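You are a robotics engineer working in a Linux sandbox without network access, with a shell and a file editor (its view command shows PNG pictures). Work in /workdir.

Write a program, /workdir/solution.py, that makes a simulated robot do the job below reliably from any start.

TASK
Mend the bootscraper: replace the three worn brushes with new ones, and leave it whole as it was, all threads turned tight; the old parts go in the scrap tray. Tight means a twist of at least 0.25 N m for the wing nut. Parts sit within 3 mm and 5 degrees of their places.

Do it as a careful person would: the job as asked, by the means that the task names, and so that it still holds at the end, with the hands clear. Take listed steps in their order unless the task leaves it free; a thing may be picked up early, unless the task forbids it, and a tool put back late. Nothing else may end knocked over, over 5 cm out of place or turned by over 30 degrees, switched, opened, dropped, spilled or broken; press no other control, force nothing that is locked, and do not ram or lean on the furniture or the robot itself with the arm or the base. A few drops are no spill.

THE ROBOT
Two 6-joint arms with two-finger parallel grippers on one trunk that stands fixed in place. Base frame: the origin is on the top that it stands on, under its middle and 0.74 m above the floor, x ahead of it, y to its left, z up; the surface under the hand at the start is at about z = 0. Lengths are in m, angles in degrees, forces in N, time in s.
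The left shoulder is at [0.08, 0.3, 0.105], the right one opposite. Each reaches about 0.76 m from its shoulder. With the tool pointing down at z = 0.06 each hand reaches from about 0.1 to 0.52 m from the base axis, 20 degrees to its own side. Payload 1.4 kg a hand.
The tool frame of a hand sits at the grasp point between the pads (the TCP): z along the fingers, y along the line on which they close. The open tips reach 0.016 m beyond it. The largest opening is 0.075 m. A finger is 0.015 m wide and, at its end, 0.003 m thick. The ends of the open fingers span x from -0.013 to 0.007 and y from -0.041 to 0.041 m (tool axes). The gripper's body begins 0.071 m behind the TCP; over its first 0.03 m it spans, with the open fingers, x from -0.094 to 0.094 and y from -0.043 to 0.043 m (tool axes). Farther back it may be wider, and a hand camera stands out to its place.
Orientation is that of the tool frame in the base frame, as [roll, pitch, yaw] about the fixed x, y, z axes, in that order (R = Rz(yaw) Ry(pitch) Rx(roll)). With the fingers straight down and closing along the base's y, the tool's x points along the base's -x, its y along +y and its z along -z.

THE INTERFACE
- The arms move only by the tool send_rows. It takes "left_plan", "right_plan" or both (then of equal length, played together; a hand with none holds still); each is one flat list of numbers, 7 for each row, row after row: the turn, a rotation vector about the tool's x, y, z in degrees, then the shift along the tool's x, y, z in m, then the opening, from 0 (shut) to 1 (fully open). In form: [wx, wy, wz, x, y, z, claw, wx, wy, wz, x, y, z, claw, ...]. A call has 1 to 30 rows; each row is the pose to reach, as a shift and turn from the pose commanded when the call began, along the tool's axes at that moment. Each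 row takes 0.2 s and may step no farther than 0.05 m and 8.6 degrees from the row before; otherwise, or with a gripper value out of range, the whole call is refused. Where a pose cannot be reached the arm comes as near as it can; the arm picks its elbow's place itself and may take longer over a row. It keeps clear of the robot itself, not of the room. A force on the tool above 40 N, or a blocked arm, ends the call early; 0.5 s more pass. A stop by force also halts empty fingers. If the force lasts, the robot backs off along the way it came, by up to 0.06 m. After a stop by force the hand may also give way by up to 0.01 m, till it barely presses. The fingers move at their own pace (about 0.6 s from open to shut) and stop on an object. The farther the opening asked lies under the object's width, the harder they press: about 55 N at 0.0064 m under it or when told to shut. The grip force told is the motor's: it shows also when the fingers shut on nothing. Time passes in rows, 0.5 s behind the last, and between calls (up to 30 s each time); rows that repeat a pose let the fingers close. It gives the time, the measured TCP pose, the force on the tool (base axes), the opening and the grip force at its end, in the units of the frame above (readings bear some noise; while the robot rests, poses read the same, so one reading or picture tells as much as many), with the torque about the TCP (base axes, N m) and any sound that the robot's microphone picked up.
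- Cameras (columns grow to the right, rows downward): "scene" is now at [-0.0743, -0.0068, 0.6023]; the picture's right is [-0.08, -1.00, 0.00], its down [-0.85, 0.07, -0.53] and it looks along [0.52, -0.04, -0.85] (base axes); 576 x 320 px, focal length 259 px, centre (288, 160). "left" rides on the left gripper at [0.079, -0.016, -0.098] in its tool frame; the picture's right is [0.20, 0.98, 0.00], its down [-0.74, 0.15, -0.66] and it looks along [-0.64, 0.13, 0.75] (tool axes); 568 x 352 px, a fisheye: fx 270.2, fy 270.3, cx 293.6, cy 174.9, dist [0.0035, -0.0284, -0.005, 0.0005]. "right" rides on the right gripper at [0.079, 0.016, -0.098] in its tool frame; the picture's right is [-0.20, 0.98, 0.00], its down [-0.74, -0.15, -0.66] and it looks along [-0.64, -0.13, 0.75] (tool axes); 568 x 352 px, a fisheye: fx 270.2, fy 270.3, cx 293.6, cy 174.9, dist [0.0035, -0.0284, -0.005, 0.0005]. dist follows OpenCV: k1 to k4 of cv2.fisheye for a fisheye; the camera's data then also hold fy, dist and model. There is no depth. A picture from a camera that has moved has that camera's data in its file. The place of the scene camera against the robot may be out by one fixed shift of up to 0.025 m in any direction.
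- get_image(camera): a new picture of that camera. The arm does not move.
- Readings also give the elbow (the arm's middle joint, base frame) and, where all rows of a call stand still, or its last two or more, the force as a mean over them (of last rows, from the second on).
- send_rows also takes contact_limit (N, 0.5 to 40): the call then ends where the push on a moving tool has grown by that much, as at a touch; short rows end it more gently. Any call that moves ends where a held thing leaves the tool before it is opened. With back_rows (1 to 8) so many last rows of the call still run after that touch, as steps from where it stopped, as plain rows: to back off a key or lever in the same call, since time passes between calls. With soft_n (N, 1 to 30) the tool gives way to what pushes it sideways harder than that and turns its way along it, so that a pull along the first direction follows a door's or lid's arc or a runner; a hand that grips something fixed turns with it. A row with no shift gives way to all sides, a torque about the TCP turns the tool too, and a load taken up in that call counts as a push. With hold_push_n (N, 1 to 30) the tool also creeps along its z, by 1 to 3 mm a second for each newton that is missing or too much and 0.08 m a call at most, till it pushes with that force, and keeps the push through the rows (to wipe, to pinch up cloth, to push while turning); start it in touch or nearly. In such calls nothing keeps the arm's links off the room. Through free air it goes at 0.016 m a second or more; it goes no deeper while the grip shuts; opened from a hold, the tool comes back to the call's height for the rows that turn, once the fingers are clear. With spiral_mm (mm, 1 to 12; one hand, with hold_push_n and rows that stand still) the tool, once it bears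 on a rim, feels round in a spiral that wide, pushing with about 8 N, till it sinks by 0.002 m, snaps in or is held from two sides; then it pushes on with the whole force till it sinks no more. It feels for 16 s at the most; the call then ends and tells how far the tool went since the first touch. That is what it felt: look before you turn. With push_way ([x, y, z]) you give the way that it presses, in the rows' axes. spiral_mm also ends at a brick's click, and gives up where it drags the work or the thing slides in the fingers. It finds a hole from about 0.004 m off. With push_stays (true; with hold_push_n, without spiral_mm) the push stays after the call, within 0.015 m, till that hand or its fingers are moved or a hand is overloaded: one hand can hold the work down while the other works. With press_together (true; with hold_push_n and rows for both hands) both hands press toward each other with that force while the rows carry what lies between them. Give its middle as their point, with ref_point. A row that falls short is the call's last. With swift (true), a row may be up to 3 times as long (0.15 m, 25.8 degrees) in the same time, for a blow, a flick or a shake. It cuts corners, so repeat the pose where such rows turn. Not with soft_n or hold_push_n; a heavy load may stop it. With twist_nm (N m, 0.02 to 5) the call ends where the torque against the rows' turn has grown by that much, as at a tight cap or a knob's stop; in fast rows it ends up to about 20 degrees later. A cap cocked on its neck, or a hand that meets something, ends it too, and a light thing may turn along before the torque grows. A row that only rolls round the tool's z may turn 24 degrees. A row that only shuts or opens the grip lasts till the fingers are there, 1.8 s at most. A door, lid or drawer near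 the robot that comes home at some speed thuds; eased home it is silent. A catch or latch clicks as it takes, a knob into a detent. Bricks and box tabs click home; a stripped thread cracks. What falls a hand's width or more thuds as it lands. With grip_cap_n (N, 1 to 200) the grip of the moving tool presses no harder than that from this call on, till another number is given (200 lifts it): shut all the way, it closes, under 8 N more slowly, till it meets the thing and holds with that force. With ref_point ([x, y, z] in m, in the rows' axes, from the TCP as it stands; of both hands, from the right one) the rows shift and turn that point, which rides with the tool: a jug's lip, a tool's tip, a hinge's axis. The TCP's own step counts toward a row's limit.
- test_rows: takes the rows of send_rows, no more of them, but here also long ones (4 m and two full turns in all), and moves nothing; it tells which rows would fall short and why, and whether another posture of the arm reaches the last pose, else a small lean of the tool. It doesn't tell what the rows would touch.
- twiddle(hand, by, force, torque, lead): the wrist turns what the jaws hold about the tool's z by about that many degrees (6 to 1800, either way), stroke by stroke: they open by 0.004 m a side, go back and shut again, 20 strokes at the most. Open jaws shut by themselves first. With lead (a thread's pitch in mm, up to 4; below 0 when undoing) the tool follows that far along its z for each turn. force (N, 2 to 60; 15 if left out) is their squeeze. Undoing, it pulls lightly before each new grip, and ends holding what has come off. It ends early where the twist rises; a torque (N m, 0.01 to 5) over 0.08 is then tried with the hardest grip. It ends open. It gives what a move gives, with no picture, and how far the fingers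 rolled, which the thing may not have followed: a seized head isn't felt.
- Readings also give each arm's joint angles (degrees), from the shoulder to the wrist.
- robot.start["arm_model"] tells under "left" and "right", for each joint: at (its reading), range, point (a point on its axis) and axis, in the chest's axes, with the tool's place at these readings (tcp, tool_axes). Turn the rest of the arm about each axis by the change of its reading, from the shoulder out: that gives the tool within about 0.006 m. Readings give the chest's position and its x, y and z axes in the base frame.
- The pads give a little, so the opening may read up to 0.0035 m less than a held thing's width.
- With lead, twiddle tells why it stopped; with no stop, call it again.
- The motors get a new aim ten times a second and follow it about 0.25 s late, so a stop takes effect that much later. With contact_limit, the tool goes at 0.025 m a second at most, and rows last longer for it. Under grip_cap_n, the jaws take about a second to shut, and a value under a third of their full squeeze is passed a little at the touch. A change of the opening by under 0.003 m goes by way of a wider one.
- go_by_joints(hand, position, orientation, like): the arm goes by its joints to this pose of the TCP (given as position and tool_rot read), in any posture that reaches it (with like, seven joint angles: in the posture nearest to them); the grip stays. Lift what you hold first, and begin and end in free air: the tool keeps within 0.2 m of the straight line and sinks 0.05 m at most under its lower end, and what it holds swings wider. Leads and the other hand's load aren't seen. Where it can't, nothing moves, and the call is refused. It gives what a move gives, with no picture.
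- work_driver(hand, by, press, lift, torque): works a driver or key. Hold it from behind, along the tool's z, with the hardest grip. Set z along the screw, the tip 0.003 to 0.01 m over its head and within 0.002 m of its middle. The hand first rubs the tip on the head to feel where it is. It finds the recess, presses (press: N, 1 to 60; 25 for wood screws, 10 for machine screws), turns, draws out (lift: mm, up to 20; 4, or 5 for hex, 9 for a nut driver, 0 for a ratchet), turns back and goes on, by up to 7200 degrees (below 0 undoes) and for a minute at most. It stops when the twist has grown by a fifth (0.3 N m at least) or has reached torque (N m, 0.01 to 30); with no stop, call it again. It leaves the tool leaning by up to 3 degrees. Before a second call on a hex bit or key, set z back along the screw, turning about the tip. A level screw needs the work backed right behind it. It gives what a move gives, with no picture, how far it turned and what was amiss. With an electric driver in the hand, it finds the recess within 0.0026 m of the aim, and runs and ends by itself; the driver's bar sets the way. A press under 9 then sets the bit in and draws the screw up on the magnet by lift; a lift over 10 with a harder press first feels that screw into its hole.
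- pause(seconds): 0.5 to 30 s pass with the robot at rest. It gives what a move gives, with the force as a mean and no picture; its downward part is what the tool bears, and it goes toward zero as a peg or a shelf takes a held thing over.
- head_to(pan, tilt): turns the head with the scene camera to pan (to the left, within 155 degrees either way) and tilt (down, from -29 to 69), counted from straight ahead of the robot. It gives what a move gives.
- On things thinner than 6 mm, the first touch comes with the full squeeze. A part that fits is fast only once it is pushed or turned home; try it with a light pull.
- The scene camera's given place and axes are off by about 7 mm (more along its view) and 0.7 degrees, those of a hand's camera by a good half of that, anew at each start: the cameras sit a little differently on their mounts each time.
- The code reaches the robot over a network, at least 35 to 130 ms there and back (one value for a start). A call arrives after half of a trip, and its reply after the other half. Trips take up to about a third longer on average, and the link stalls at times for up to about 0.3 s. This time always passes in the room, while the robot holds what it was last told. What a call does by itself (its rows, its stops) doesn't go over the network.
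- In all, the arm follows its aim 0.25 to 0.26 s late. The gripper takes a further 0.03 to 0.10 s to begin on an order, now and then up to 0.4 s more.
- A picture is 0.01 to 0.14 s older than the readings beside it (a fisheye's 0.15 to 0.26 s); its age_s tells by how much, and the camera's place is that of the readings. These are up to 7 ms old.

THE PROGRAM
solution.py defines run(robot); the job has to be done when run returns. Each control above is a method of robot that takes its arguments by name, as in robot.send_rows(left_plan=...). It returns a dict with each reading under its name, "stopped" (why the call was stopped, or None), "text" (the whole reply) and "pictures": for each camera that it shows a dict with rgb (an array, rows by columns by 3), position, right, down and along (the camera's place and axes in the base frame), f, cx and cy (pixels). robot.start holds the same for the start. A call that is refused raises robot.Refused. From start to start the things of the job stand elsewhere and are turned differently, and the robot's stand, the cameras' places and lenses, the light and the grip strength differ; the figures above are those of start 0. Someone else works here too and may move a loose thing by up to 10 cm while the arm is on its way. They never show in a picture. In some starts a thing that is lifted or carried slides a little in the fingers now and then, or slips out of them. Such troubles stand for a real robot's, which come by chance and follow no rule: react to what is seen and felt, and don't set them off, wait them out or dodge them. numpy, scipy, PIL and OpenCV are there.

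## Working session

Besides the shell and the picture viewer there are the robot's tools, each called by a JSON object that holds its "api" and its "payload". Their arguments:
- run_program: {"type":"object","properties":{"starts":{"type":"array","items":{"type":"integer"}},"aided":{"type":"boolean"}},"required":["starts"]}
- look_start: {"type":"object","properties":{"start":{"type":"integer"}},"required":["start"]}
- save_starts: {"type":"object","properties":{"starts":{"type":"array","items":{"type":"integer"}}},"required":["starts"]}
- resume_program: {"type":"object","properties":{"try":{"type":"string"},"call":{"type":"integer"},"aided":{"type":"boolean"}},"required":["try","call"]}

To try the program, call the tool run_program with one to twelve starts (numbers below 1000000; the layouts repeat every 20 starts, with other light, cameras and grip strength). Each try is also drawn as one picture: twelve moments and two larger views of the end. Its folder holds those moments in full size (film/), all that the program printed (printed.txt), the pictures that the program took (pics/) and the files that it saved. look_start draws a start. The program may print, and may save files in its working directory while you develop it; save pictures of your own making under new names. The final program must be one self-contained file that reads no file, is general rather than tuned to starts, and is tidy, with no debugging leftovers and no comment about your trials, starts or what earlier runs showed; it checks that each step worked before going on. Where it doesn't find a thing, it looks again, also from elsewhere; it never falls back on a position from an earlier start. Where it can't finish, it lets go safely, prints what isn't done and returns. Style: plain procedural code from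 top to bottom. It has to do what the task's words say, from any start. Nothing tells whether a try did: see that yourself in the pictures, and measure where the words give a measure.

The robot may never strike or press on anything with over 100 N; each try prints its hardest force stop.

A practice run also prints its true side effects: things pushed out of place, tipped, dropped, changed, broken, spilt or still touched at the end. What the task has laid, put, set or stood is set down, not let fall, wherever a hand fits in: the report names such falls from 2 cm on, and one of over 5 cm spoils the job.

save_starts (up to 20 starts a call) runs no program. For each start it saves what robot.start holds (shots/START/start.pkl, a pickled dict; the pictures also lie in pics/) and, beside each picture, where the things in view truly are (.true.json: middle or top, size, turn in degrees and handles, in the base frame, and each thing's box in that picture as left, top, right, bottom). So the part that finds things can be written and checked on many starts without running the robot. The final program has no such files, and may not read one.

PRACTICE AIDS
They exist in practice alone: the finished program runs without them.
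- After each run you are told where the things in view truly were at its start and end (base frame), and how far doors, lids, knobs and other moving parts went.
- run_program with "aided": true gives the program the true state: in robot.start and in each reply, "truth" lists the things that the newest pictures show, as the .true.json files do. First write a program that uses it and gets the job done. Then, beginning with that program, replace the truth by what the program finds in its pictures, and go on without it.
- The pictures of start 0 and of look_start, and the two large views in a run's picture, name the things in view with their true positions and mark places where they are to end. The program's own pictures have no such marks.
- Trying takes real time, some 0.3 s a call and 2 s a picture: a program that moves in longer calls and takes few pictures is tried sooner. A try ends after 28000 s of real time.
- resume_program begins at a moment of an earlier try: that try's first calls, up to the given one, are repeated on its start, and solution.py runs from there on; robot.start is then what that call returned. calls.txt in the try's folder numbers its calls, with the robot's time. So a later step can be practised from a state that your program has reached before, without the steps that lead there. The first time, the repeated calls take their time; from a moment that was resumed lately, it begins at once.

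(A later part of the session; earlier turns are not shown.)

```bash
cd /workdir/dev; cat a_geom.py b_vision.py c_parts.py
```

```text
import cv2
import numpy as np
from scipy.spatial import ConvexHull
from scipy.spatial.transform import Rotation
from scipy.special import expit

inv = np.linalg.inv
norm = np.linalg.norm
rad = np.radians


class Trouble(Exception):
    """A step went wrong and may be tried again."""


class Missing(Exception):
    """The job cannot go on."""


# ---------------------------------------------------------------- geometry

def rot(vector):
    return cv2.Rodrigues(np.asarray(vector, float))[0]


def rotvec(R):
    return Rotation.from_matrix(R).as_rotvec()


def pose(R=np.eye(3), p=(0, 0, 0)):
    T = np.eye(4)
    T[:3, :3], T[:3, 3] = R, p
    return T


def shift(x=0.0, y=0.0, z=0.0):
    return pose(p=(x, y, z))


def turn(x=0.0, y=0.0, z=0.0):
    return pose(rot(rad([x, y, z])))


def pose_from(position, angles):
    return shift(*position) @ turn(z=angles[2]) @ turn(y=angles[1]) @ turn(x=angles[0])


def apply(T, points):
    return np.asarray(points, float) @ T[:3, :3].T + T[:3, 3]


def nudge(six):
    return pose(rot(six[3:]), six[:3])


def unnudge(T):
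    return np.r_[T[:3, 3], rotvec(T[:3, :3])]


def cross_matrix(v):
    return np.array([[0, -v[2], v[1]], [v[2], 0, -v[0]], [-v[1], v[0], 0]])


def wrap(degrees, period=360):
    return (degrees + period / 2) % period - period / 2


def heading(T):
    return np.degrees(np.arctan2(T[1, 0], T[0, 0]))


def flat(T):
    """The upright pose on the table under T."""
    return shift(*T[:2, 3]) @ turn(z=heading(T))


def tilt_of(T):
    return np.degrees(np.arccos(np.clip(T[2, 2], -1, 1)))


def down(x=0.0, y=0.0, z=0.0, yaw=0.0, lean=0.0):
    """Tool pose with the fingers down; they lean towards yaw, away from the camera."""
    return shift(x, y, z) @ turn(z=yaw) @ turn(y=180 - lean)


def blend(A, B, t):
    return pose(A[:3, :3] @ rot(t * rotvec(A[:3, :3].T @ B[:3, :3])), A[:3, 3] + t * (B[:3, 3] - A[:3, 3]))


def apart(A, B):
    """Distance in m and angle in degrees between two poses."""
    return norm(A[:3, 3] - B[:3, 3]), np.degrees(norm(rotvec(A[:3, :3].T @ B[:3, :3])))


# ---------------------------------------------------------------- pictures

TABLE, GREY, WOOD, BLUE, GREEN, TUFTS, RED, DARK, BROWN, WORN, STEEL, UNKNOWN = range(12)


def pixels(pic, X):
    """Points in the camera's frame to pixels."""
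    r = np.hypot(X[:, 0], X[:, 1]) + 1e-12
    if "dist" in pic:
        th = np.arctan2(r, X[:, 2])
        s = th * np.polyval([*pic["dist"][::-1], 1], th * th) / r
    else:
        s = 1 / np.maximum(X[:, 2], 1e-3)
    return np.c_[pic["cx"] + pic["f"] * s * X[:, 0], pic["cy"] + pic.get("fy", pic["f"]) * s * X[:, 1]]


def rays(pic, uv):
    """Pixels to unit directions in the camera's frame."""
    x = (uv[:, 0] - pic["cx"]) / pic["f"]
    y = (uv[:, 1] - pic["cy"]) / pic.get("fy", pic["f"])
    r = np.hypot(x, y) + 1e-12
    th = np.arctan(r)
    if "dist" in pic:
        for _ in range(7):
            th = r / np.polyval([*pic["dist"][::-1], 1], th * th)
    return np.c_[np.sin(th) * x / r, np.sin(th) * y / r, np.cos(th)]


def classify(pic):
    """Add soft colour maps to a picture, balanced so that the table is grey."""
    img = cv2.GaussianBlur(pic["rgb"].astype(np.float32), (0, 0), 0.7)
    logs = np.log(img + 6)
    a, b, light = logs[..., 0] - logs[..., 1], logs[..., 2] - logs[..., 1], img.mean(2)
    bright = light > np.percentile(light, 65)
    grey = bright & (np.abs(a + 0.1) < 0.2) & (np.abs(b + 0.04) < 0.12)
    grey = grey if grey.sum() > 500 else bright
    counts, a_bins, b_bins = np.histogram2d(a[grey], b[grey], bins=(70, 60), range=((-0.35, 0.35), (-0.3, 0.3)))
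    i, j = np.unravel_index(cv2.GaussianBlur(counts, (0, 0), 2).argmax(), counts.shape)
    a, b, light = a - a_bins[i] - 0.005, b - b_bins[j] - 0.005, light / np.median(light[grey])
    tan, off_tan = 0.45 * a - 0.89 * b, 0.89 * a + 0.45 * b
    maps = {WOOD: expit((tan - 0.17) / 0.035) * expit((0.3 - off_tan) / 0.05) * expit((off_tan + 0.22) / 0.05),
            BLUE: expit((b - 0.27) / 0.05) * expit(-(a + 0.03) / 0.05),
            GREEN: expit((-a - 0.4) / 0.07) * expit((-b - 0.1) / 0.07),
            RED: expit((a - 0.5) / 0.07) * expit((b + 0.25) / 0.05)}
    plain = np.prod([1 - m for m in maps.values()], 0)
    maps[DARK] = plain * expit((0.58 - light) / 0.06)
    maps[TABLE] = plain - maps[DARK]
    maps[GREY] = expit((0.085 - np.hypot(a, b)) / 0.01)
    maps[BROWN] = expit((tan - 0.075) / 0.018) * (1 - maps[RED]) * (1 - maps[GREEN])
    maps[WORN] = np.maximum(maps[BROWN], plain * expit((0.45 - light) / 0.05))
    a, b = (cv2.GaussianBlur(v, (0, 0), 0.8) for v in (a, b))
    unusual = np.hypot(*(v - cv2.medianBlur(np.uint8(np.clip(250 * v + 128, 0, 255)), 61) / 250 + 0.51 for v in (a, b)))
    maps[STEEL] = (expit((unusual - 0.03) / 0.006) * expit((0.15 - np.hypot(a, b - 0.08)) / 0.015)
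                   * expit((b - 0.5 * a + 0.02) / 0.015) * expit((light - 0.3) / 0.03))
    maps[TUFTS] = np.log(maps[GREEN] * img[..., 1] + 20)
    pic.update(img=img, hidden=np.zeros(light.shape, bool), maps={k: m.astype(np.float32) for k, m in maps.items()})
    return pic


def sample(image, uv):
    uv = uv.astype(np.float32)
    return cv2.remap(image, uv[..., 0], uv[..., 1], cv2.INTER_LINEAR, borderMode=cv2.BORDER_REPLICATE)


def sample_maps(pic, colours, uv, blur=0):
    values = np.zeros(uv.shape[:2], np.float32)
    for colour in np.unique(colours):
        image = cv2.GaussianBlur(pic["maps"][colour], (0, 0), blur) if blur else pic["maps"][colour]
        values[colours == colour] = sample(image, uv[colours == colour])
    return values


def in_view(pic, X):
    """Which points (camera frame) lie in the picture and not behind the fingers."""
    uv = pixels(pic, X)
    height, width = pic["hidden"].shape
    ok = (uv[:, 0] > 4) & (uv[:, 0] < width - 5) & (uv[:, 1] > 4) & (uv[:, 1] < height - 5) & (X[:, 2] > 0.005)
    ok[ok] = ~pic["hidden"][uv[ok, 1].astype(int), uv[ok, 0].astype(int)]
    return ok


# ---------------------------------------------------------------- fitting shapes to pictures

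def box(x, y, z, colour, radius=0.0):
    """A coloured box. Its edges are matched to pictures if their radius is given."""
    return np.array([min(x), min(y), min(z)]), np.array([max(x), max(y), max(z)]), colour, radius


def moved(T, boxes):
    """Upright boxes around these, once shifted and turned."""
    return [box(*apply(T, cloud([b], 9)).T, b[2], b[3]) for b in boxes]


def cloud(boxes, spacing=0.014):
    """Points all through these boxes."""
    grids = [np.meshgrid(*(np.linspace(a, b, int((b - a) / spacing) + 2) for a, b in zip(*box[:2]))) for box in boxes]
    return np.concatenate([np.stack(grid, -1).reshape(-1, 3) for grid in grids])


def cast(scene, directions):
    """Distance and colour of the first box that each ray from the camera meets."""
    depth, colour = np.full(len(directions), 9.0), np.full(len(directions), TABLE)
    for T, boxes in scene:
        back = inv(T)
        d = back[:3, :3] @ directions.T
        d[np.abs(d) < 1e-9] = 1e-9
        for low, high, kind, _ in boxes:
            a, b = (low - back[:3, 3])[:, None] / d, (high - back[:3, 3])[:, None] / d
            near, far = np.minimum(a, b).max(0), np.maximum(a, b).min(0)
            hit = (near < far) & (near > 0) & (near < depth)
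            depth[hit], colour[hit] = near[hit], kind
    return depth, colour


def edge_normals(pic, T, points, directions):
    along = pixels(pic, apply(T, points + 1e-4 * directions)) - pixels(pic, apply(T, points))
    return along[:, ::-1] * [1, -1] / (norm(along, axis=1)[:, None] + 1e-12)


def in_sight(pic, scene, X):
    distance = norm(X, axis=1)
    return in_view(pic, X) & (cast(scene, X / distance[:, None])[0] > distance - 0.0005)


def outline(pic, T, boxes, others):
    """Visible points on box edges where the colour changes: points, outward normals, inner colour."""
    edges = []
    for low, high, colour, radius in boxes:
        for axis in range(3) if radius else ():
            for first, second in (-1, -1), (-1, 1), (1, -1), (1, 1):
                corner, along = np.roll([0, first, second], axis), np.eye(3)[axis]
                steps = ticks((high - low)[axis] / 2 - 0.0015, 0.003)[:, None]
                points = (low + high + corner * (high - low)) / 2 + steps * along
                edges.append(np.c_[points, np.tile([*along, *corner, radius, colour], (len(steps), 1))])
    edges, scene = np.concatenate(edges), [(T, boxes), *others]
    edges = edges[in_sight(pic, scene, apply(T, edges[:, :3]))]
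    points, along, corners, radii, colours = np.split(edges, [3, 6, 9, 10], 1)
    uv, normals, colours = pixels(pic, apply(T, points)), edge_normals(pic, T, points, along), colours[:, 0].astype(int)
    a, far_a, b, far_b = (cast(scene, rays(pic, uv + k * normals))[1] for k in (-0.4, -3, 0.4, 3))
    flip = b == colours
    normals[flip] *= -1
    ok = (a != b) & (a == far_a) & (b == far_b) & ((a == colours) | flip) & (np.where(flip, a, b) != UNKNOWN)
    out = np.cross(along, points - inv(T)[:3, 3])
    out *= (np.sign((out * corners).sum(1)) / norm(out, axis=1))[:, None]
    return (points + radii * (out - corners))[ok], normals[ok], colours[ok]


TUFT = np.array([0.008, 0.0085, 0])
GAPS = np.array([TUFT * (i, j, 0) + (0, 0, 0.038) for i in range(-8, 9) for j in (-1, 0, 1)])
CELL = np.array([(a, b, 0) for a in np.arange(-2.5, 3) / 6 for b in np.arange(-2.5, 3) / 6])


def find_gaps(pic, T, scene):
    """Where the dark gaps between a new brush's tufts lie: points, weighted normals, places found, which are clear."""
    X = apply(T, (GAPS[:, None] + CELL * TUFT).reshape(-1, 3))
    seen = in_sight(pic, scene, X).reshape(len(GAPS), -1).all(1)
    light = sample(pic["maps"][TUFTS], pixels(pic, X).reshape(len(GAPS), -1, 2))
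    uv, found = pixels(pic, apply(T, GAPS)), []
    for axis in 0, 1:
        step, normals = TUFT * np.eye(3)[axis], edge_normals(pic, T, GAPS, np.eye(3)[1 - axis])
        wave = -light @ np.exp(2j * np.pi * CELL[:, axis]) / len(CELL)
        size = np.abs(((pixels(pic, apply(T, GAPS + step)) - uv) * normals).sum(1))
        places = pixels(pic, apply(T, GAPS + step * np.angle(wave)[:, None] / (2 * np.pi)))
        found.append([v[seen & (size > 7)] for v in (GAPS, normals * np.minimum(14 / size, 1)[:, None], places,
                                                     np.abs(wave) > 0.02)])
    return [np.concatenate(v) for v in zip(*found)]


def find_edges(pic, uv, normals, colours, reach):
    """Where each colour really ends along its normal, and whether such an end was found."""
    steps, rows = np.arange(-reach - 6, reach + 7), np.arange(len(uv))
    line = uv[:, None] + steps[None, :, None] * normals[:, None]
    share = sample_maps(pic, colours, line)
    fall = sum(share[:, 6 - k:-6 - k] - share[:, 6 + k:-6 + k] for k in (1, 2, 3)) / 3
    best = (fall * (1 - 0.3 * (steps[6:-6] / reach) ** 2)).argmax(1)
    profile = sample(pic["img"], line)[rows[:, None], best[:, None] + np.arange(13)]
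    profile = np.einsum("ntk,nk->nt", profile, profile[:, 2:4].mean(1) - profile[:, 9:11].mean(1))
    slope = profile[:, :-2] - profile[:, 2:]
    peak = 3 + slope[:, 3:8].argmax(1)
    before, at, after = slope[rows, peak - 1], slope[rows, peak], slope[rows, peak + 1]
    fine = np.clip(0.5 * (before - after) / np.minimum(before - 2 * at + after, -1e-3), -1, 1)
    found = uv + (best - reach + peak - 5 + fine)[:, None] * normals
    return found, (fall[rows, best] > 0.4) & (sample(pic["hidden"].astype(np.uint8), found[None])[0] == 0)


def slide_outline(pic, uv, normals, colours, reach):
    """Shift and turn an outline in the picture to where it matches best."""
    steps = np.arange(-reach, reach + 1, 3.0)
    shifts = np.array([(a, b) for a in steps for b in steps])
    middle, few, best = uv.mean(0), slice(None, None, len(uv) // 200 + 1), (-9, uv)
    for angle in rad(np.arange(-6, 7, 2)):
        turned = (uv - middle) @ rot([0, 0, angle])[:2, :2] + middle
        inner, outer = (sample_maps(pic, colours[few], (turned + k * normals)[few, None] + shifts, 2) for k in (-4, 4))
        score = (inner - outer).mean(0) * (1 - 0.15 * (shifts ** 2).sum(1) / reach ** 2)
        if score.max() > best[0]:
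            best = score.max(), turned + shifts[score.argmax()]
    return best[1]


def align(pic, T, points, normals, found, prior, prior_info, scale):
    """Robust least squares: bring model points onto the found edges. Returns the pose and its information."""
    for _ in range(5):
        uv = pixels(pic, apply(T, points))
        miss = ((found - uv) * normals).sum(1)
        J = np.stack([((pixels(pic, apply(T @ nudge(1e-5 * e), points)) - uv) * normals).sum(1) / 1e-5
                      for e in np.eye(6)], 1)
        weight = 1 / ((1 + (miss / scale) ** 2) * max(scale, 1.8)) ** 2
        info = J.T @ (J * weight[:, None]) + prior_info
        T = T @ nudge(np.linalg.solve(info, J.T @ (weight * miss) + prior_info @ unnudge(inv(T) @ prior)))
    return T, info


def fit(pic, prior, covariance, shape, gaps=None, start=None):
    """Fit a pose in the camera's frame to shape(T), the outline, and to gaps(T). Returns pose, covariance, share matched."""
    T, prior_info, rounds = prior if start is None else start, inv(covariance), [(4, 1.5), (3, 1), (3, 1), (3, 1)]
    points, normals, colours = shape(T)
    if len(points) >= 20 and (start is None or not gaps):
        uv, rounds = pixels(pic, apply(T, points)), [(10, 6), (7, 3)] + rounds
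        spread = sum((pixels(pic, apply(T @ nudge(e), points)) - uv) ** 2 for e in np.linalg.cholesky(covariance).T)
        spread = np.sqrt(np.median(spread.sum(1)))
        if spread > 4 and start is None:
            found = slide_outline(pic, uv, normals, colours, min(3 * int(spread), 45))
            T, _ = align(pic, T, np.r_[points, points], np.repeat(np.eye(2), len(points), 0), np.r_[found, found],
                         prior, prior_info, 20)
    for reach, scale in rounds:
        points, normals, colours = shape(T)
        matches = [gaps(T)] if gaps and reach < 5 else []
        if len(points):
            matches.append((points, normals, *find_edges(pic, pixels(pic, apply(T, points)), normals, colours, reach)))
        if sum(len(match[0]) for match in matches) < 20:
            if reach > 4:
                continue
            return prior, covariance, 0.0
        points, normals, found, ok = map(np.concatenate, zip(*matches))
        T, info = align(pic, T, points[ok], normals[ok], found[ok], prior, prior_info, scale)
    miss = ((found - pixels(pic, apply(T, points))) * normals).sum(1)
    good = ok & (np.abs(miss) < 1.5)
    note_fit(pic, T, points, good)  #D
    return T, inv(info), good.mean()


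# ---------------------------------------------------------------- searching pictures from above

def overhead(pic, image, xs, ys, z, unseen=0.0):
    """A picture's map laid onto the level plane at height z."""
    x, y = np.meshgrid(xs, ys)
    X = apply(inv(pic["camera"]), np.c_[x.ravel(), y.ravel(), np.full(x.size, z)])
    values = sample(image, pixels(pic, X).reshape(*x.shape, 2))
    return np.where(in_view(pic, X).reshape(x.shape), values, np.float32(unseen))


def ticks(reach, cell):
    return cell * np.arange(-int(reach / cell), int(reach / cell) + 1)


def sweep(image, kernel):
    return cv2.filter2D(image, -1, kernel.astype(np.float32), borderType=cv2.BORDER_CONSTANT)


def spot(pics, marks, period, centre, radius, z, least):
    """Where things with these coloured boxes stand at height z: (score, pose), best first."""
    cell, band = 0.003 + radius / 400, 0.012
    size = max(norm(np.maximum(-low, high)[:2]) for low, high, _, _ in marks) + band
    xs, ys = centre[0] + ticks(radius + size, cell), centre[1] + ticks(radius + size, cell)
    maps = []
    for low, high, colour, _ in marks:
        colour = np.max([np.minimum(*(overhead(pic, pic["maps"][colour], xs, ys, z + end[2]) for end in (low, high)))
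                         for pic in pics], 0)
        bare = np.min([overhead(pic, pic["maps"][TABLE], xs, ys, z + high[2], 9) for pic in pics], 0)
        maps.append((colour, colour + np.where(bare < 2, -0.5 * bare, 0.2).astype(np.float32)))
    x, y = np.meshgrid(ticks(size, cell), ticks(size, cell))
    best, yaws = np.zeros((len(ys), len(xs))), np.zeros((len(ys), len(xs)))
    for yaw in range(-period // 2, period // 2, 4):
        local, score, total = apply(turn(z=-yaw), np.stack([x, y, 0 * x], -1))[..., :2], 0, 0
        for (low, high, _, _), (around, inside) in zip(marks, maps):
            outside = np.maximum(low[:2] - local, local - high[:2]).max(-1)
            kernel = np.clip(-outside / cell, -1, 1) * (np.abs(outside) < band)
            score = score + sweep(inside, kernel.clip(0, 1)) + sweep(around, kernel.clip(-1, 0))
            total += kernel.clip(0, 1).sum()
        yaws[score / total > best] = yaw
        best = np.maximum(best, score / total)
    x, y = np.meshgrid(xs, ys)
    best[np.hypot(x - centre[0], y - centre[1]) > radius] = 0
    found = []
    while best.max() > least:
        i = np.unravel_index(best.argmax(), best.shape)
        found.append((best[i], shift(x[i], y[i], z) @ turn(z=yaws[i])))
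        local = apply(inv(found[-1][1]), np.stack([x, y, 0 * x], -1))
        best[(np.abs(local[..., 0]) < size + 0.03) & (np.abs(local[..., 1]) < 0.035)] = 0
    return found


HUB_TOP = 0.012


def spot_nut(pic, centre, radius, z, least):
    """Where upright wing nuts stand, best first: a dark bore in a bright ring, and two wing tips that mirror the sky."""
    cell = 0.0005
    xs, ys = centre[0] + ticks(radius + 0.02, cell), centre[1] + ticks(radius + 0.02, cell)
    logs = np.log(pic["img"] + 6)
    light = overhead(pic, logs[..., 2], xs, ys, z + HUB_TOP)
    x, y = np.meshgrid(ticks(0.008, cell), ticks(0.008, cell))
    r, angle = np.hypot(x, y), np.degrees(np.arctan2(y, x))
    areas = [r < 0.004] + [(np.abs(r - 0.006) < 0.001) & (np.abs(wrap(angle - a)) < 30) for a in range(0, 360, 45)]
    bore, *ring = (sweep(light, area / area.sum()) for area in areas)
    score = ((np.min(ring, 0) + np.mean(ring, 0)) / 2 - bore) * (sweep(1.0 * (light == 0), r < 0.008) < 0.5)
    x, y = np.meshgrid(xs, ys)
    score[np.hypot(x - centre[0], y - centre[1]) > radius] = 0
    tint, found = cv2.GaussianBlur(logs[..., 2] - logs[..., 1], (0, 0), 2), []
    while score.max() > least and len(found) < 4:
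        i = np.unravel_index(score.argmax(), score.shape)
        poses = [shift(x[i], y[i], z) @ turn(z=yaw) for yaw in range(-90, 90, 4)]
        tips = [apply(inv(pic["camera"]) @ T, [(0.0155, 0, 0.021), (-0.0155, 0, 0.021)]) for T in poses]
        found.append((score[i], poses[sample(tint, np.array([pixels(pic, X) for X in tips])).sum(1).argmax()]))
        score[np.hypot(x - x[i], y - y[i]) < 0.02] = 0
    return found
# ---------------------------------------------------------------- the parts
# Each part has x along its length, and its origin under its middle or its hole.
# boxes: its shape; sharp: whether its outline always shows; marks: what to search for; period: the turn after which it looks the same;
# entry: how far it sinks into its seat; way_in: shifts (mm), roll and pitch on its way there, which let the
# seat's sides guide it; the rest tells how it is held.

STUD_Y, STUD_TOP, SIDE_TOP, PITCH, THREAD = 0.1015, 0.099, 0.086, 0.00125, 0.008
SOLE_GRIP = dict(period=180, entry=0.014, width=0.04, opening=0.05, weight=1.0, middle=0.0, height=0.0085,
                 leans=(10, 20, 0, 30), offsets=(0, 0.02, -0.02, 0.035, -0.035), hover=0.05)
BASE = dict(kind="base", sharp=True, period=180, least=0.2, marks=[box((-0.105, 0.105), (-0.135, 0.135), (0.007, 0.007), BLUE)],
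            boxes=[box((-0.1047, 0.1047), (-0.1347, 0.1347), (0.0017, 0.0077), BLUE, 0.003)]
            + [part for T in (turn(), turn(z=180)) for part in moved(T, [
                box((-0.095, 0.095), (0.115, 0.119), (0.008, 0.036), BLUE, 0.001),
                box((-0.095, 0.095), (0.093, 0.115), (0.008, 0.022), BLUE),
                box((-0.086, 0.086), (0.05, 0.093), (0.008, 0.017), BLUE),
                box((-0.004, 0.004), (STUD_Y - 0.004, STUD_Y + 0.004), (0.008, STUD_TOP), UNKNOWN)])])
TRAY = dict(kind="tray", sharp=True, period=90, least=0.2, marks=[box((-0.11, 0.11), (-0.11, 0.11), (0.004, 0.03), RED)],
            boxes=[box((-0.108, 0.108), (-0.108, 0.108), (0, 0.004), RED)]
            + [part for yaw in (0, 90, 180, 270) for part in moved(turn(z=yaw), [
                box((-0.109, 0.109), (0.105, 0.109), (0, 0.035), RED, 0.001)])])
NEW_BRUSH = dict(SOLE_GRIP, kind="new brush", sharp=True, marks=[box((-0.072, 0.072), (-0.017, 0.017), (0.022, 0.036), GREEN)],
                 way_in=[(-5, -4.5, 18, 8, 3.5), (-5, -4.5, 6, 8, 3.5), (3, -4.5, 6, 8, 3.5), (3, -4.5, 4, 8, 0),
                         (1, 3, 4, 8, 0), (1, 3, 1, 0, 0)], slides=(0, -0.003, 0.003, 0.006, 0.009),
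                 boxes=[box((-0.092, 0.092), (-0.02, 0.02), (0, 0.014), WOOD, 0.0015),
                        box((-0.073, 0.073), (-0.018, 0.018), (0.014, 0.038), GREEN)])
WORN_BRUSH = dict(SOLE_GRIP, kind="worn brush", sharp=False, way_in=[], slides=(),
                  marks=[box((-0.085, 0.085), (-0.02, 0.02), (0.01, 0.03), WORN)],
                  boxes=[box((-0.092, 0.092), (-0.02, 0.02), (0, 0.014), WORN, 0.0015),
                         box((-0.076, 0.076), (-0.02, 0.02), (0.014, 0.038), UNKNOWN)])
SIDE_BRUSH = dict(kind="side brush", sharp=True, period=360, entry=STUD_TOP - 0.022, width=0.056, opening=0.075, weight=2.5,
                  middle=-0.016, height=0.035, leans=(15, 20, 25, 30), offsets=(0, -0.02), hover=0.05,
                  way_in=[(0, -2.5, 22, 0, 0), (0, -2.5, 5, 0, 0)], slides=(0, 0.015, 0.03),
                  marks=[box((-0.088, 0.088), (-0.024, 0.012), (0.064, 0.064), WOOD),
                         box((-0.08, 0.08), (-0.044, -0.024), (0.06, 0.06), DARK)],
                  boxes=[box((-0.088, 0.088), (-0.024, 0.012), (0, 0.064), WOOD, 0.0016),
                         box((-0.08, 0.08), (-0.044, -0.024), (0.024, 0.062), DARK)])
NUT = dict(kind="nut", sharp=False, period=180, entry=STUD_TOP - SIDE_TOP - THREAD, width=0.0165, opening=0.075, weight=0.2,
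           middle=0.0, height=0.009, leans=(10, 15, 20), offsets=(0,), hover=0.03, marks=[], way_in=[], slides=(),
           boxes=[box((-0.02, 0.02), (-0.012, 0.012), (0, 0.022), UNKNOWN)])

WING = np.array([(7.5, 1.5), (11, 1.5), (20, 15), (19.5, 20), (16.5, 22), (13, 20.5), (7.5, 11)]) / 1000
NUT["solids"] = [(np.array([(side * x, y, z) for x, z in WING for y in (-0.0018, 0.0018)]), STEEL) for side in (-1, 1)] + [
    (np.array([(0.0083 * np.cos(a), 0.0083 * np.sin(a), z) for a in rad(range(0, 360, 30)) for z in (0, HUB_TOP)]), STEEL)]
for brush in NEW_BRUSH, WORN_BRUSH, SIDE_BRUSH:
    brush["solids"] = [(cloud([b], 9), BROWN if brush is WORN_BRUSH else b[2]) for b in brush["boxes"]]

SOLE_SEATS = [shift(x, 0, 0.008) @ turn(z=90) for x in (-0.062, 0, 0.062)]
SIDE_SEATS = {"left": shift(0, STUD_Y, 0.022), "right": shift(0, -STUD_Y, 0.022) @ turn(z=180)}
NUT_SEATS = {"left": shift(0, STUD_Y, SIDE_TOP) @ turn(z=90), "right": shift(0, -STUD_Y, SIDE_TOP) @ turn(z=90)}
TRAY_SEATS = [shift(0, y, 0.004) for y in (-0.062, 0, 0.062)]
SEATS = {"new brush": SOLE_SEATS, "worn brush": SOLE_SEATS, "side brush": SIDE_SEATS.values(), "nut": []}
```

```bash
cd /workdir/dev; cat c_arm.py d_track.py
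```

```text
# ---------------------------------------------------------------- the arms

SIDE = {"left": 1, "right": -1}
JOINTS = [0, 1, 3, 4, 5, 6]
OPEN = 0.075
BACKLASH = np.array([0.14, 0, 0, 0.03, 0.07, 0.04])          # degrees by which each joint trails its motor
FRICTION = np.array([0.24, 0.55, 0.58, 0.43, 0.38, 0.37])    # degrees by which each motor trails its aim
DRAG = np.array([0, 1.6, 0.7, 0.7, 0, 0])                    # further degrees for each m of reach over 0.2
STIFFNESS = rad([80, 80, 80, 10, 10, 10])                    # N m per degree between aim and motor
GIVE = np.array([0, 0, 0, 0.47, 0.47, 0])                    # degrees per N m between motor and joint


def forward(arm, q):
    """Tool pose and Jacobian at joint angles q."""
    T, lines = arm["chest"], []
    for axis, point, angle in zip(arm["axes"], arm["points"], rad(q - arm["at"])):
        lines.append((T[:3, :3] @ axis, apply(T, point)))
        R = rot(axis * angle)
        T = T @ pose(R, point - R @ point)
    T = T @ arm["tool"]
    return T, np.array([[*(cross_matrix(a) @ (T[:3, 3] - p)), *a] for a, p in lines]).T


def inverse(arm, T, q=None):
    """Joint angles for a tool pose (near q, if given), and whether they reach it."""
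    if q is None:
        out = bearing(arm, T)
        q = np.array([out * arm["axes"][0][2], 25, 76, 79, 90, wrap(heading(T @ turn(y=180)) - out) * arm["axes"][5][2]])
    for _ in range(30):
        now, J = forward(arm, q)
        miss = np.r_[T[:3, 3] - now[:3, 3], rotvec(T[:3, :3] @ now[:3, :3].T)]
        if np.abs(miss).max() < 2e-5:
            return q, True
        step = np.linalg.solve(J.T @ J + 1e-5 * np.eye(6), J.T @ miss)
        q = q + np.degrees(step * min(1, 0.4 / np.abs(step).max()))
    return q, False


def bearing(arm, T):
    """The direction from the shoulder to T, in degrees."""
    x, y = T[:2, 3] - arm["points"][0][:2]
    return np.degrees(np.arctan2(y, x))


def reach(arm, T):
    """The level distance from the shoulder to T."""
    return norm(T[:2, 3] - arm["points"][0][:2])


def sag(arm, q):
    """The degrees by which the hand's weight bends the wrist beyond its motors."""
    T, J = forward(arm, q)
    weight = np.array([0, 0, -9.0])
    return GIVE * (J.T @ np.r_[weight, np.cross(-0.1 * T[:3, 2], weight)])


def new_arm(start, name):
    model = start["arm_model"][name]
    arm = {key: np.array(model[source], float)[JOINTS]
           for key, source in (("axes", "axis"), ("points", "point"), ("at", "at"), ("range", "range"))}
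    arm["axes"] /= norm(arm["axes"], axis=1)[:, None]
    u, _, vt = np.linalg.svd(np.array(model["tool_axes"]).T)
    arm.update(name=name, side=SIDE[name], tool=pose(u @ vt, model["tcp"]), chest=shift(*start["chest position"]))
    arm.update(motors=arm["at"], slack=np.zeros(6))
    take_readings(arm, start)
    arm.update(aim=arm["motors"], sent=arm["read"], opening=arm["gap"], jolted=False)
    return arm


def take_readings(arm, reply):
    name = arm["name"]
    arm["told"] = [[float(v) for v in reply[name + key]] for key in ("_position", "_tool_rot", "_joint angles")]
    arm["read"] = pose_from(*arm["told"][:2])
    motors = inverse(arm, arm["read"], np.array(arm["told"][2])[JOINTS])[0]
    arm.update(motors=motors, slack=np.clip(arm["slack"] + arm["motors"] - motors, -BACKLASH, BACKLASH))
    arm["q"] = motors + arm["slack"] + sag(arm, motors)
    arm["gap"] = reply[name + "_finger_gap"]
    arm["squeeze"] = reply[name + "_gripper_force"]
    arm["force"] = np.array(reply[name + "_ft_force"])
    arm["moment"] = np.array(reply[name + "_moment"])



# ---------------------------------------------------------------- what is where
# One Kalman filter holds the errors of both arms and of the scene camera, and the places (x, y, yaw) of the things.
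# For each arm: joint offsets, play in the joints, the shift and tilt of its stand, and the camera's place on its mount.

OFFSETS, PLAY, SHIFT, TILT, CAMERA = slice(0, 6), slice(6, 12), slice(12, 15), slice(15, 17), slice(17, 23)
SCENE = np.arange(46, 52)
PLAY_SD = np.array([0.07, 0.05, 0.05, 0.08, 0.12, 0.1])
ARM_SD = np.r_[0.8, 0.4, 0.4, 3, 2.5, 3.5, PLAY_SD, [0.03] * 3, [0.012] * 2, [0.0035] * 3, [0.004] * 3]
MISFIT_SD = np.r_[0, 0, 0, 0.4, 0.4, 0.4, [0] * 6, [0.002] * 3, [0] * 8, 0.001, 0.001, 0.4]
SCENE_SD = np.r_[[0.016] * 3, [0.008] * 3]
SIGHT_SD = np.r_[[0.00015] * 3, [0.0012] * 3]
MOUNT = {"left": pose(rot([-0.5998, -0.4878, 1.3035]), [0.0786, -0.0162, -0.0973]),
         "right": pose(rot([-0.5153, -0.6327, 1.6894]), [0.0786, 0.0162, -0.0973])}

# A finger in mm, measured from its pad: two hulls around it, and the edges that the camera sees against the table.
FINGER_HULLS = [[(-8, 0, 16), (8, 0, 16), (8, 3, 16), (-8, 3, 16), (8, 8, -12), (8, 0, -12), (-28, 0, -12)],
                [(8, 8, -12), (8, 0, -12), (-28, 0, -12), (8, 26, -55), (12, 26, -72), (9, 0, -72), (-52, 0, -47),
                 (-40, 28, -63)]]
FINGER_EDGES = [([(-4.0, 0, 15.9), (-14.1, 0, 5.5), (-40.7, 0, -31.6)], [(7, 1.5, 18.8), (7, 7.1, -11.9), (7, 21.8, -47.3)]),
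                ([(-4.1, 0, 17.1), (-15.4, 0, 7.1), (-36.6, 0, -34.1)], [(7, 1.0, 21.1), (7, 7.1, -12.4), (7, 23.0, -50.3)])]

S = {}


def begin(robot):
    """Set up the filter. The arms' readings of the tool's position are right in their rest posture."""
    S.update(robot=robot, things={}, x=np.zeros(52), P=np.diag(np.r_[ARM_SD, ARM_SD, SCENE_SD] ** 2))
    S["arms"] = {name: new_arm(robot.start, name) for name in SIDE}
    for k, arm in enumerate(S["arms"].values()):
        arm.update(index=23 * k + np.arange(23), load=None, home=False)
        confirm(lambda x: tool(arm, x), arm["index"], np.array([0.002, 0.002, 0.002, 1, 1, 1]))


def mount(arm, x=None):
    return MOUNT[arm["name"]] @ nudge((S["x"] if x is None else x)[arm["index"]][CAMERA])


def stand(arm, errors):
    R, shoulder = rot([*errors[TILT], 0]), arm["points"][0]
    return pose(R, errors[SHIFT] + shoulder - R @ shoulder)


def tool(arm, x=None, q=None):
    """Where the tool really is."""
    errors = (S["x"] if x is None else x)[arm["index"]]
    return stand(arm, errors) @ forward(arm, (arm["q"] if q is None else q) + errors[OFFSETS] + errors[PLAY])[0]


def eye(pic, x=None):
    """Where the camera really was when it took this picture."""
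    x = S["x"] if x is None else x
    if pic["arm"]:
        return tool(pic["arm"], x, pic["q"]) @ mount(pic["arm"], x)
    return shift(*x[SCENE[:3]]) @ pic["given"] @ pose(rot(x[SCENE[3:]]))


def joints_for(arm, T, near=None):
    """The joint readings at which the tool is really at T, and the degrees left to the nearest limit.

    A nearly straight elbow counts as a limit, since the arm then sways."""
    errors = S["x"][arm["index"]]
    q, solved = inverse(arm, inv(stand(arm, errors)) @ T, near)
    q = q - errors[OFFSETS] - errors[PLAY]
    return q, min(*(q - arm["range"][:, 0]), *(arm["range"][:, 1] - q), (q[2] - 30) / 6) if solved else -99.0


def enter(name, kind, host=None, seat=None):
    """Enter a thing. Its host is the thing that it sits on, or the hand that holds it, or None; seat is its pose there."""
    S["things"][name] = dict(kind, name=name, index=len(S["x"]) + np.arange(3), host=host, seat=seat, lost=False,
                             askew=False, misses=0, alarms=0)
    S["x"], S["P"] = np.pad(S["x"], (0, 3)), np.pad(S["P"], (0, 3))


def put(name, T, sd, sd_yaw):
    """Note that a thing lies by itself at T, known to within sd (m) and sd_yaw (degrees)."""
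    S["things"][name].update(host=None, rest=inv(flat(T)) @ T)
    i = S["things"][name]["index"]
    S["x"][i] = T[0, 3], T[1, 3], heading(T)
    S["P"][i, :] = S["P"][:, i] = 0
    doubt(name, sd, sd_yaw)


def doubt(name, sd, sd_yaw):
    i = S["things"][name]["index"]
    S["P"][i, i] += np.square([sd, sd, sd_yaw])


def place(name, x=None):
    thing = S["things"][name]
    if thing["host"] in SIDE:
        return tool(S["arms"][thing["host"]], x) @ thing["seat"]
    if thing["host"]:
        return place(thing["host"], x) @ thing["seat"]
    px, py, yaw = (S["x"] if x is None else x)[thing["index"]]
    return shift(px, py) @ turn(z=yaw) @ thing["rest"]


def hosted(host):
    return [name for name, thing in S["things"].items() if thing["host"] == host]


def resting():
    """The things whose places are known and that no hand holds."""
    return [name for name, thing in S["things"].items() if thing["host"] not in SIDE and not thing["lost"]]


def assembly(name, key="boxes"):
    """The boxes or marks of a thing and of all that sits on it."""
    parts = [S["things"][part] for part in hosted(name)]
    return S["things"][name][key] + [(*b[:3], b[3] * (part["kind"] == "side brush"))
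                                     for part in parts for b in moved(part["seat"], part[key])]


def observe(model, index, match, least):
    """Match model(state), a pose in the camera's frame, to a picture. Returns the share matched.

    The filter is updated if that is at least least."""
    prior, H = model(S["x"]), np.zeros((6, len(S["x"])))
    for i in index:
        x = S["x"].copy()
        x[i] += 1e-4
        H[:, i] = unnudge(inv(prior) @ model(x)) / 1e-4
    covariance = H @ S["P"] @ H.T + np.diag(SIGHT_SD ** 2)
    T, after, share = match(prior, covariance)
    change, info = unnudge(inv(prior) @ T), inv(covariance)
    surprise = change @ info @ change
    log("   fit %.2f surprise %.1f" % (share, surprise), (1000 * change[:3]).round(1), np.degrees(change[3:]).round(1))  #D
    if surprise > 60:
        return 0.0
    if share >= least:
        gain = S["P"] @ H.T @ info
        S["x"] = S["x"] + gain @ change
        S["P"] = S["P"] - gain @ (covariance - after) @ gain.T
    return share


def confirm(model, index, sd):
    """Note that model(state), a pose, is right as it stands to within sd."""
    observe(model, index, lambda prior, covariance: (prior, inv(inv(covariance) + np.diag(sd ** -2.0)), 1.0), 1)


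def finger_points(hull, opening, side):
    corners = (np.array(hull) / 1000 + [0, opening / 2, 0]) * [1, side, 1]
    return np.concatenate([(t * corners[:, None] + (1 - t) * corners).reshape(-1, 3) for t in (0.25, 0.5)])


def scene_photo(pic=None):
    pic = classify(dict(pic or S["robot"].get_image(camera="scene")["pictures"]["scene"]))
    u, _, vt = np.linalg.svd(np.c_[pic["right"], pic["down"], pic["along"]])
    pic.update(arm=None, index=SCENE, given=pose(u @ vt, pic["position"]))
    pic["camera"] = eye(pic)
    note_photo(pic)  #D
    return pic


def masked(arm, pic, opening, load):
    """A picture from this hand's camera, with the hand itself and this load masked out."""
    hidden = np.zeros(pic["rgb"].shape[:2], np.uint8)
    solids = [finger_points(hull, opening, side) for hull in FINGER_HULLS for side in (-1, 1)]
    for points in solids + [apply(load["seat"], cloud([b])) for b in (load["boxes"] if load else [])]:
        uv = pixels(pic, apply(inv(mount(arm)), points))
        cv2.fillConvexPoly(hidden, cv2.convexHull(np.round(uv).astype(np.int32)), 1)
    hidden[292:, 120:480] = 1
    v, u = np.indices(hidden.shape)
    hidden[np.hypot(u - pic["cx"], v - pic["cy"]) > 272] = 1
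    return dict(pic, arm=arm, index=arm["index"], q=arm["q"], camera=tool(arm) @ mount(arm),
                hidden=cv2.dilate(hidden, cv2.getStructuringElement(cv2.MORPH_ELLIPSE, (11, 11))) > 0)


def photo(arm):
    """A picture from this hand's camera, once the arm is at rest. It also tells how the load sits in the fingers."""
    update(S["robot"].pause(seconds=0.5))
    check_load(arm)
    pic = classify(dict(S["robot"].get_image(camera=arm["name"])["pictures"][arm["name"]]))
    pic = masked(arm, pic, arm["gap"], None)
    note_photo(pic)  #D
    if arm["load"] and arm["load"]["slides"]:
        see_load(pic)
    return masked(arm, pic, arm["gap"], arm["load"])


def see_fingers(pic):
    """Find the camera's place on the hand from the outline of the open fingers."""
    arm, pic = pic["arm"], dict(pic, hidden=np.zeros_like(pic["hidden"]))
    points, directions = [], []
    for side, (pad_edge, back_edge) in zip((arm["side"], -arm["side"]), FINGER_EDGES):
        for edge, counts, outward in (pad_edge, (4, 25), -side), (back_edge, (14, 18), side):
            corners = (np.array(edge) / 1000 + [0, arm["gap"] / 2, 0]) * [1, side, 1]
            for a, b, count in zip(corners, corners[1:], counts):
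                points += [a + t * (b - a) for t in np.linspace(0, 1, count + 2)[1:-1]]
                directions += [outward * (b - a)] * count
    points, directions = np.array(points), np.array(directions)

    def shape(T):
        return points, edge_normals(pic, T, points, directions), np.full(len(points), DARK)

    return observe(lambda x: inv(mount(arm, x)), arm["index"][CAMERA], lambda *prior: fit(pic, *prior, shape), 0.7) >= 0.7


def surroundings(pic, name):
    """All that is at rest but this thing and what sits on it, in the camera's frame."""
    back = inv(eye(pic))
    return [(back @ place(other), S["things"][other]["boxes"]) for other in resting()
            if name not in (other, S["things"][other]["host"])]


def features(pic, name):
    """Functions from a thing's pose in the camera's frame to its outline and its tufts, with all else in the way."""
    boxes, others = assembly(name), surroundings(pic, name)
    gaps = S["things"][name]["kind"] == "new brush" and (lambda T: find_gaps(pic, T, [(T, boxes), *others]))
    return lambda T: outline(pic, T, boxes, others), gaps


def sighting(pic, name):
    """A thing's pose in the camera's frame as a function of the state, and the states that it depends on."""
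    return lambda x: inv(eye(pic, x)) @ place(name, x), np.r_[pic["index"], S["things"][name]["index"]]


def see(pic, name, least):
    """Find a standing thing in the picture by its outline, near where it is expected. Returns the share matched.

    If it matches clearly better with the arm some mm further off than was thought, that is taken to be so."""
    log("  see", name)  #D
    (model, index), x, P = sighting(pic, name), S["x"], S["P"]
    best, loose = (0.0, x, P), P.copy()
    if pic["arm"]:
        loose[index, index] += MISFIT_SD ** 2
    for S["P"], lead in (P, 0), (loose, 0.08):
        if best[0] < 0.85:
            S["x"] = x
            share = observe(model, index, lambda *prior: fit(pic, *prior, *features(pic, name)), least)
            best = (share, S["x"], S["P"]) if share > best[0] + lead else best
    S["x"], S["P"] = best[1:] if best[0] >= least else (x, P)
    return best[0]


def measure(pic, name, sd, drops=(None,)):
    """A part's pose by this picture alone, tried from these depths under its expected place, and the share matched."""
    prior = inv(eye(pic)) @ place(name)
    fits = [fit(pic, prior, np.diag(sd ** 2), *features(pic, name), None if drop is None else prior @ shift(z=-drop))
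            for drop in drops]
    T, after, share = max(fits, key=lambda result: result[2])
    change = unnudge(inv(prior) @ T)  #D
    log("  measure", name, ["%.2f" % f[2] for f in fits], (1000 * change[:3]).round(1), np.degrees(change[3:]).round(1), "sd", (1000 * np.sqrt(np.diag(after))[:3]).round(1))  #D
    return eye(pic) @ T, share


def see_load(pic):
    """Measure where a held brush sits in the fingers, since it may have slid down in them."""
    arm, thing = pic["arm"], pic["arm"]["load"]
    T, share = measure(pic, thing["name"], np.r_[0.0015, 0.001, 0.005, 0.01, 0.04, 0.01], thing["slides"])
    if share > (0.6 if thing["kind"] == "new brush" else 0.4):
        thing["seat"] = inv(tool(arm)) @ T
```

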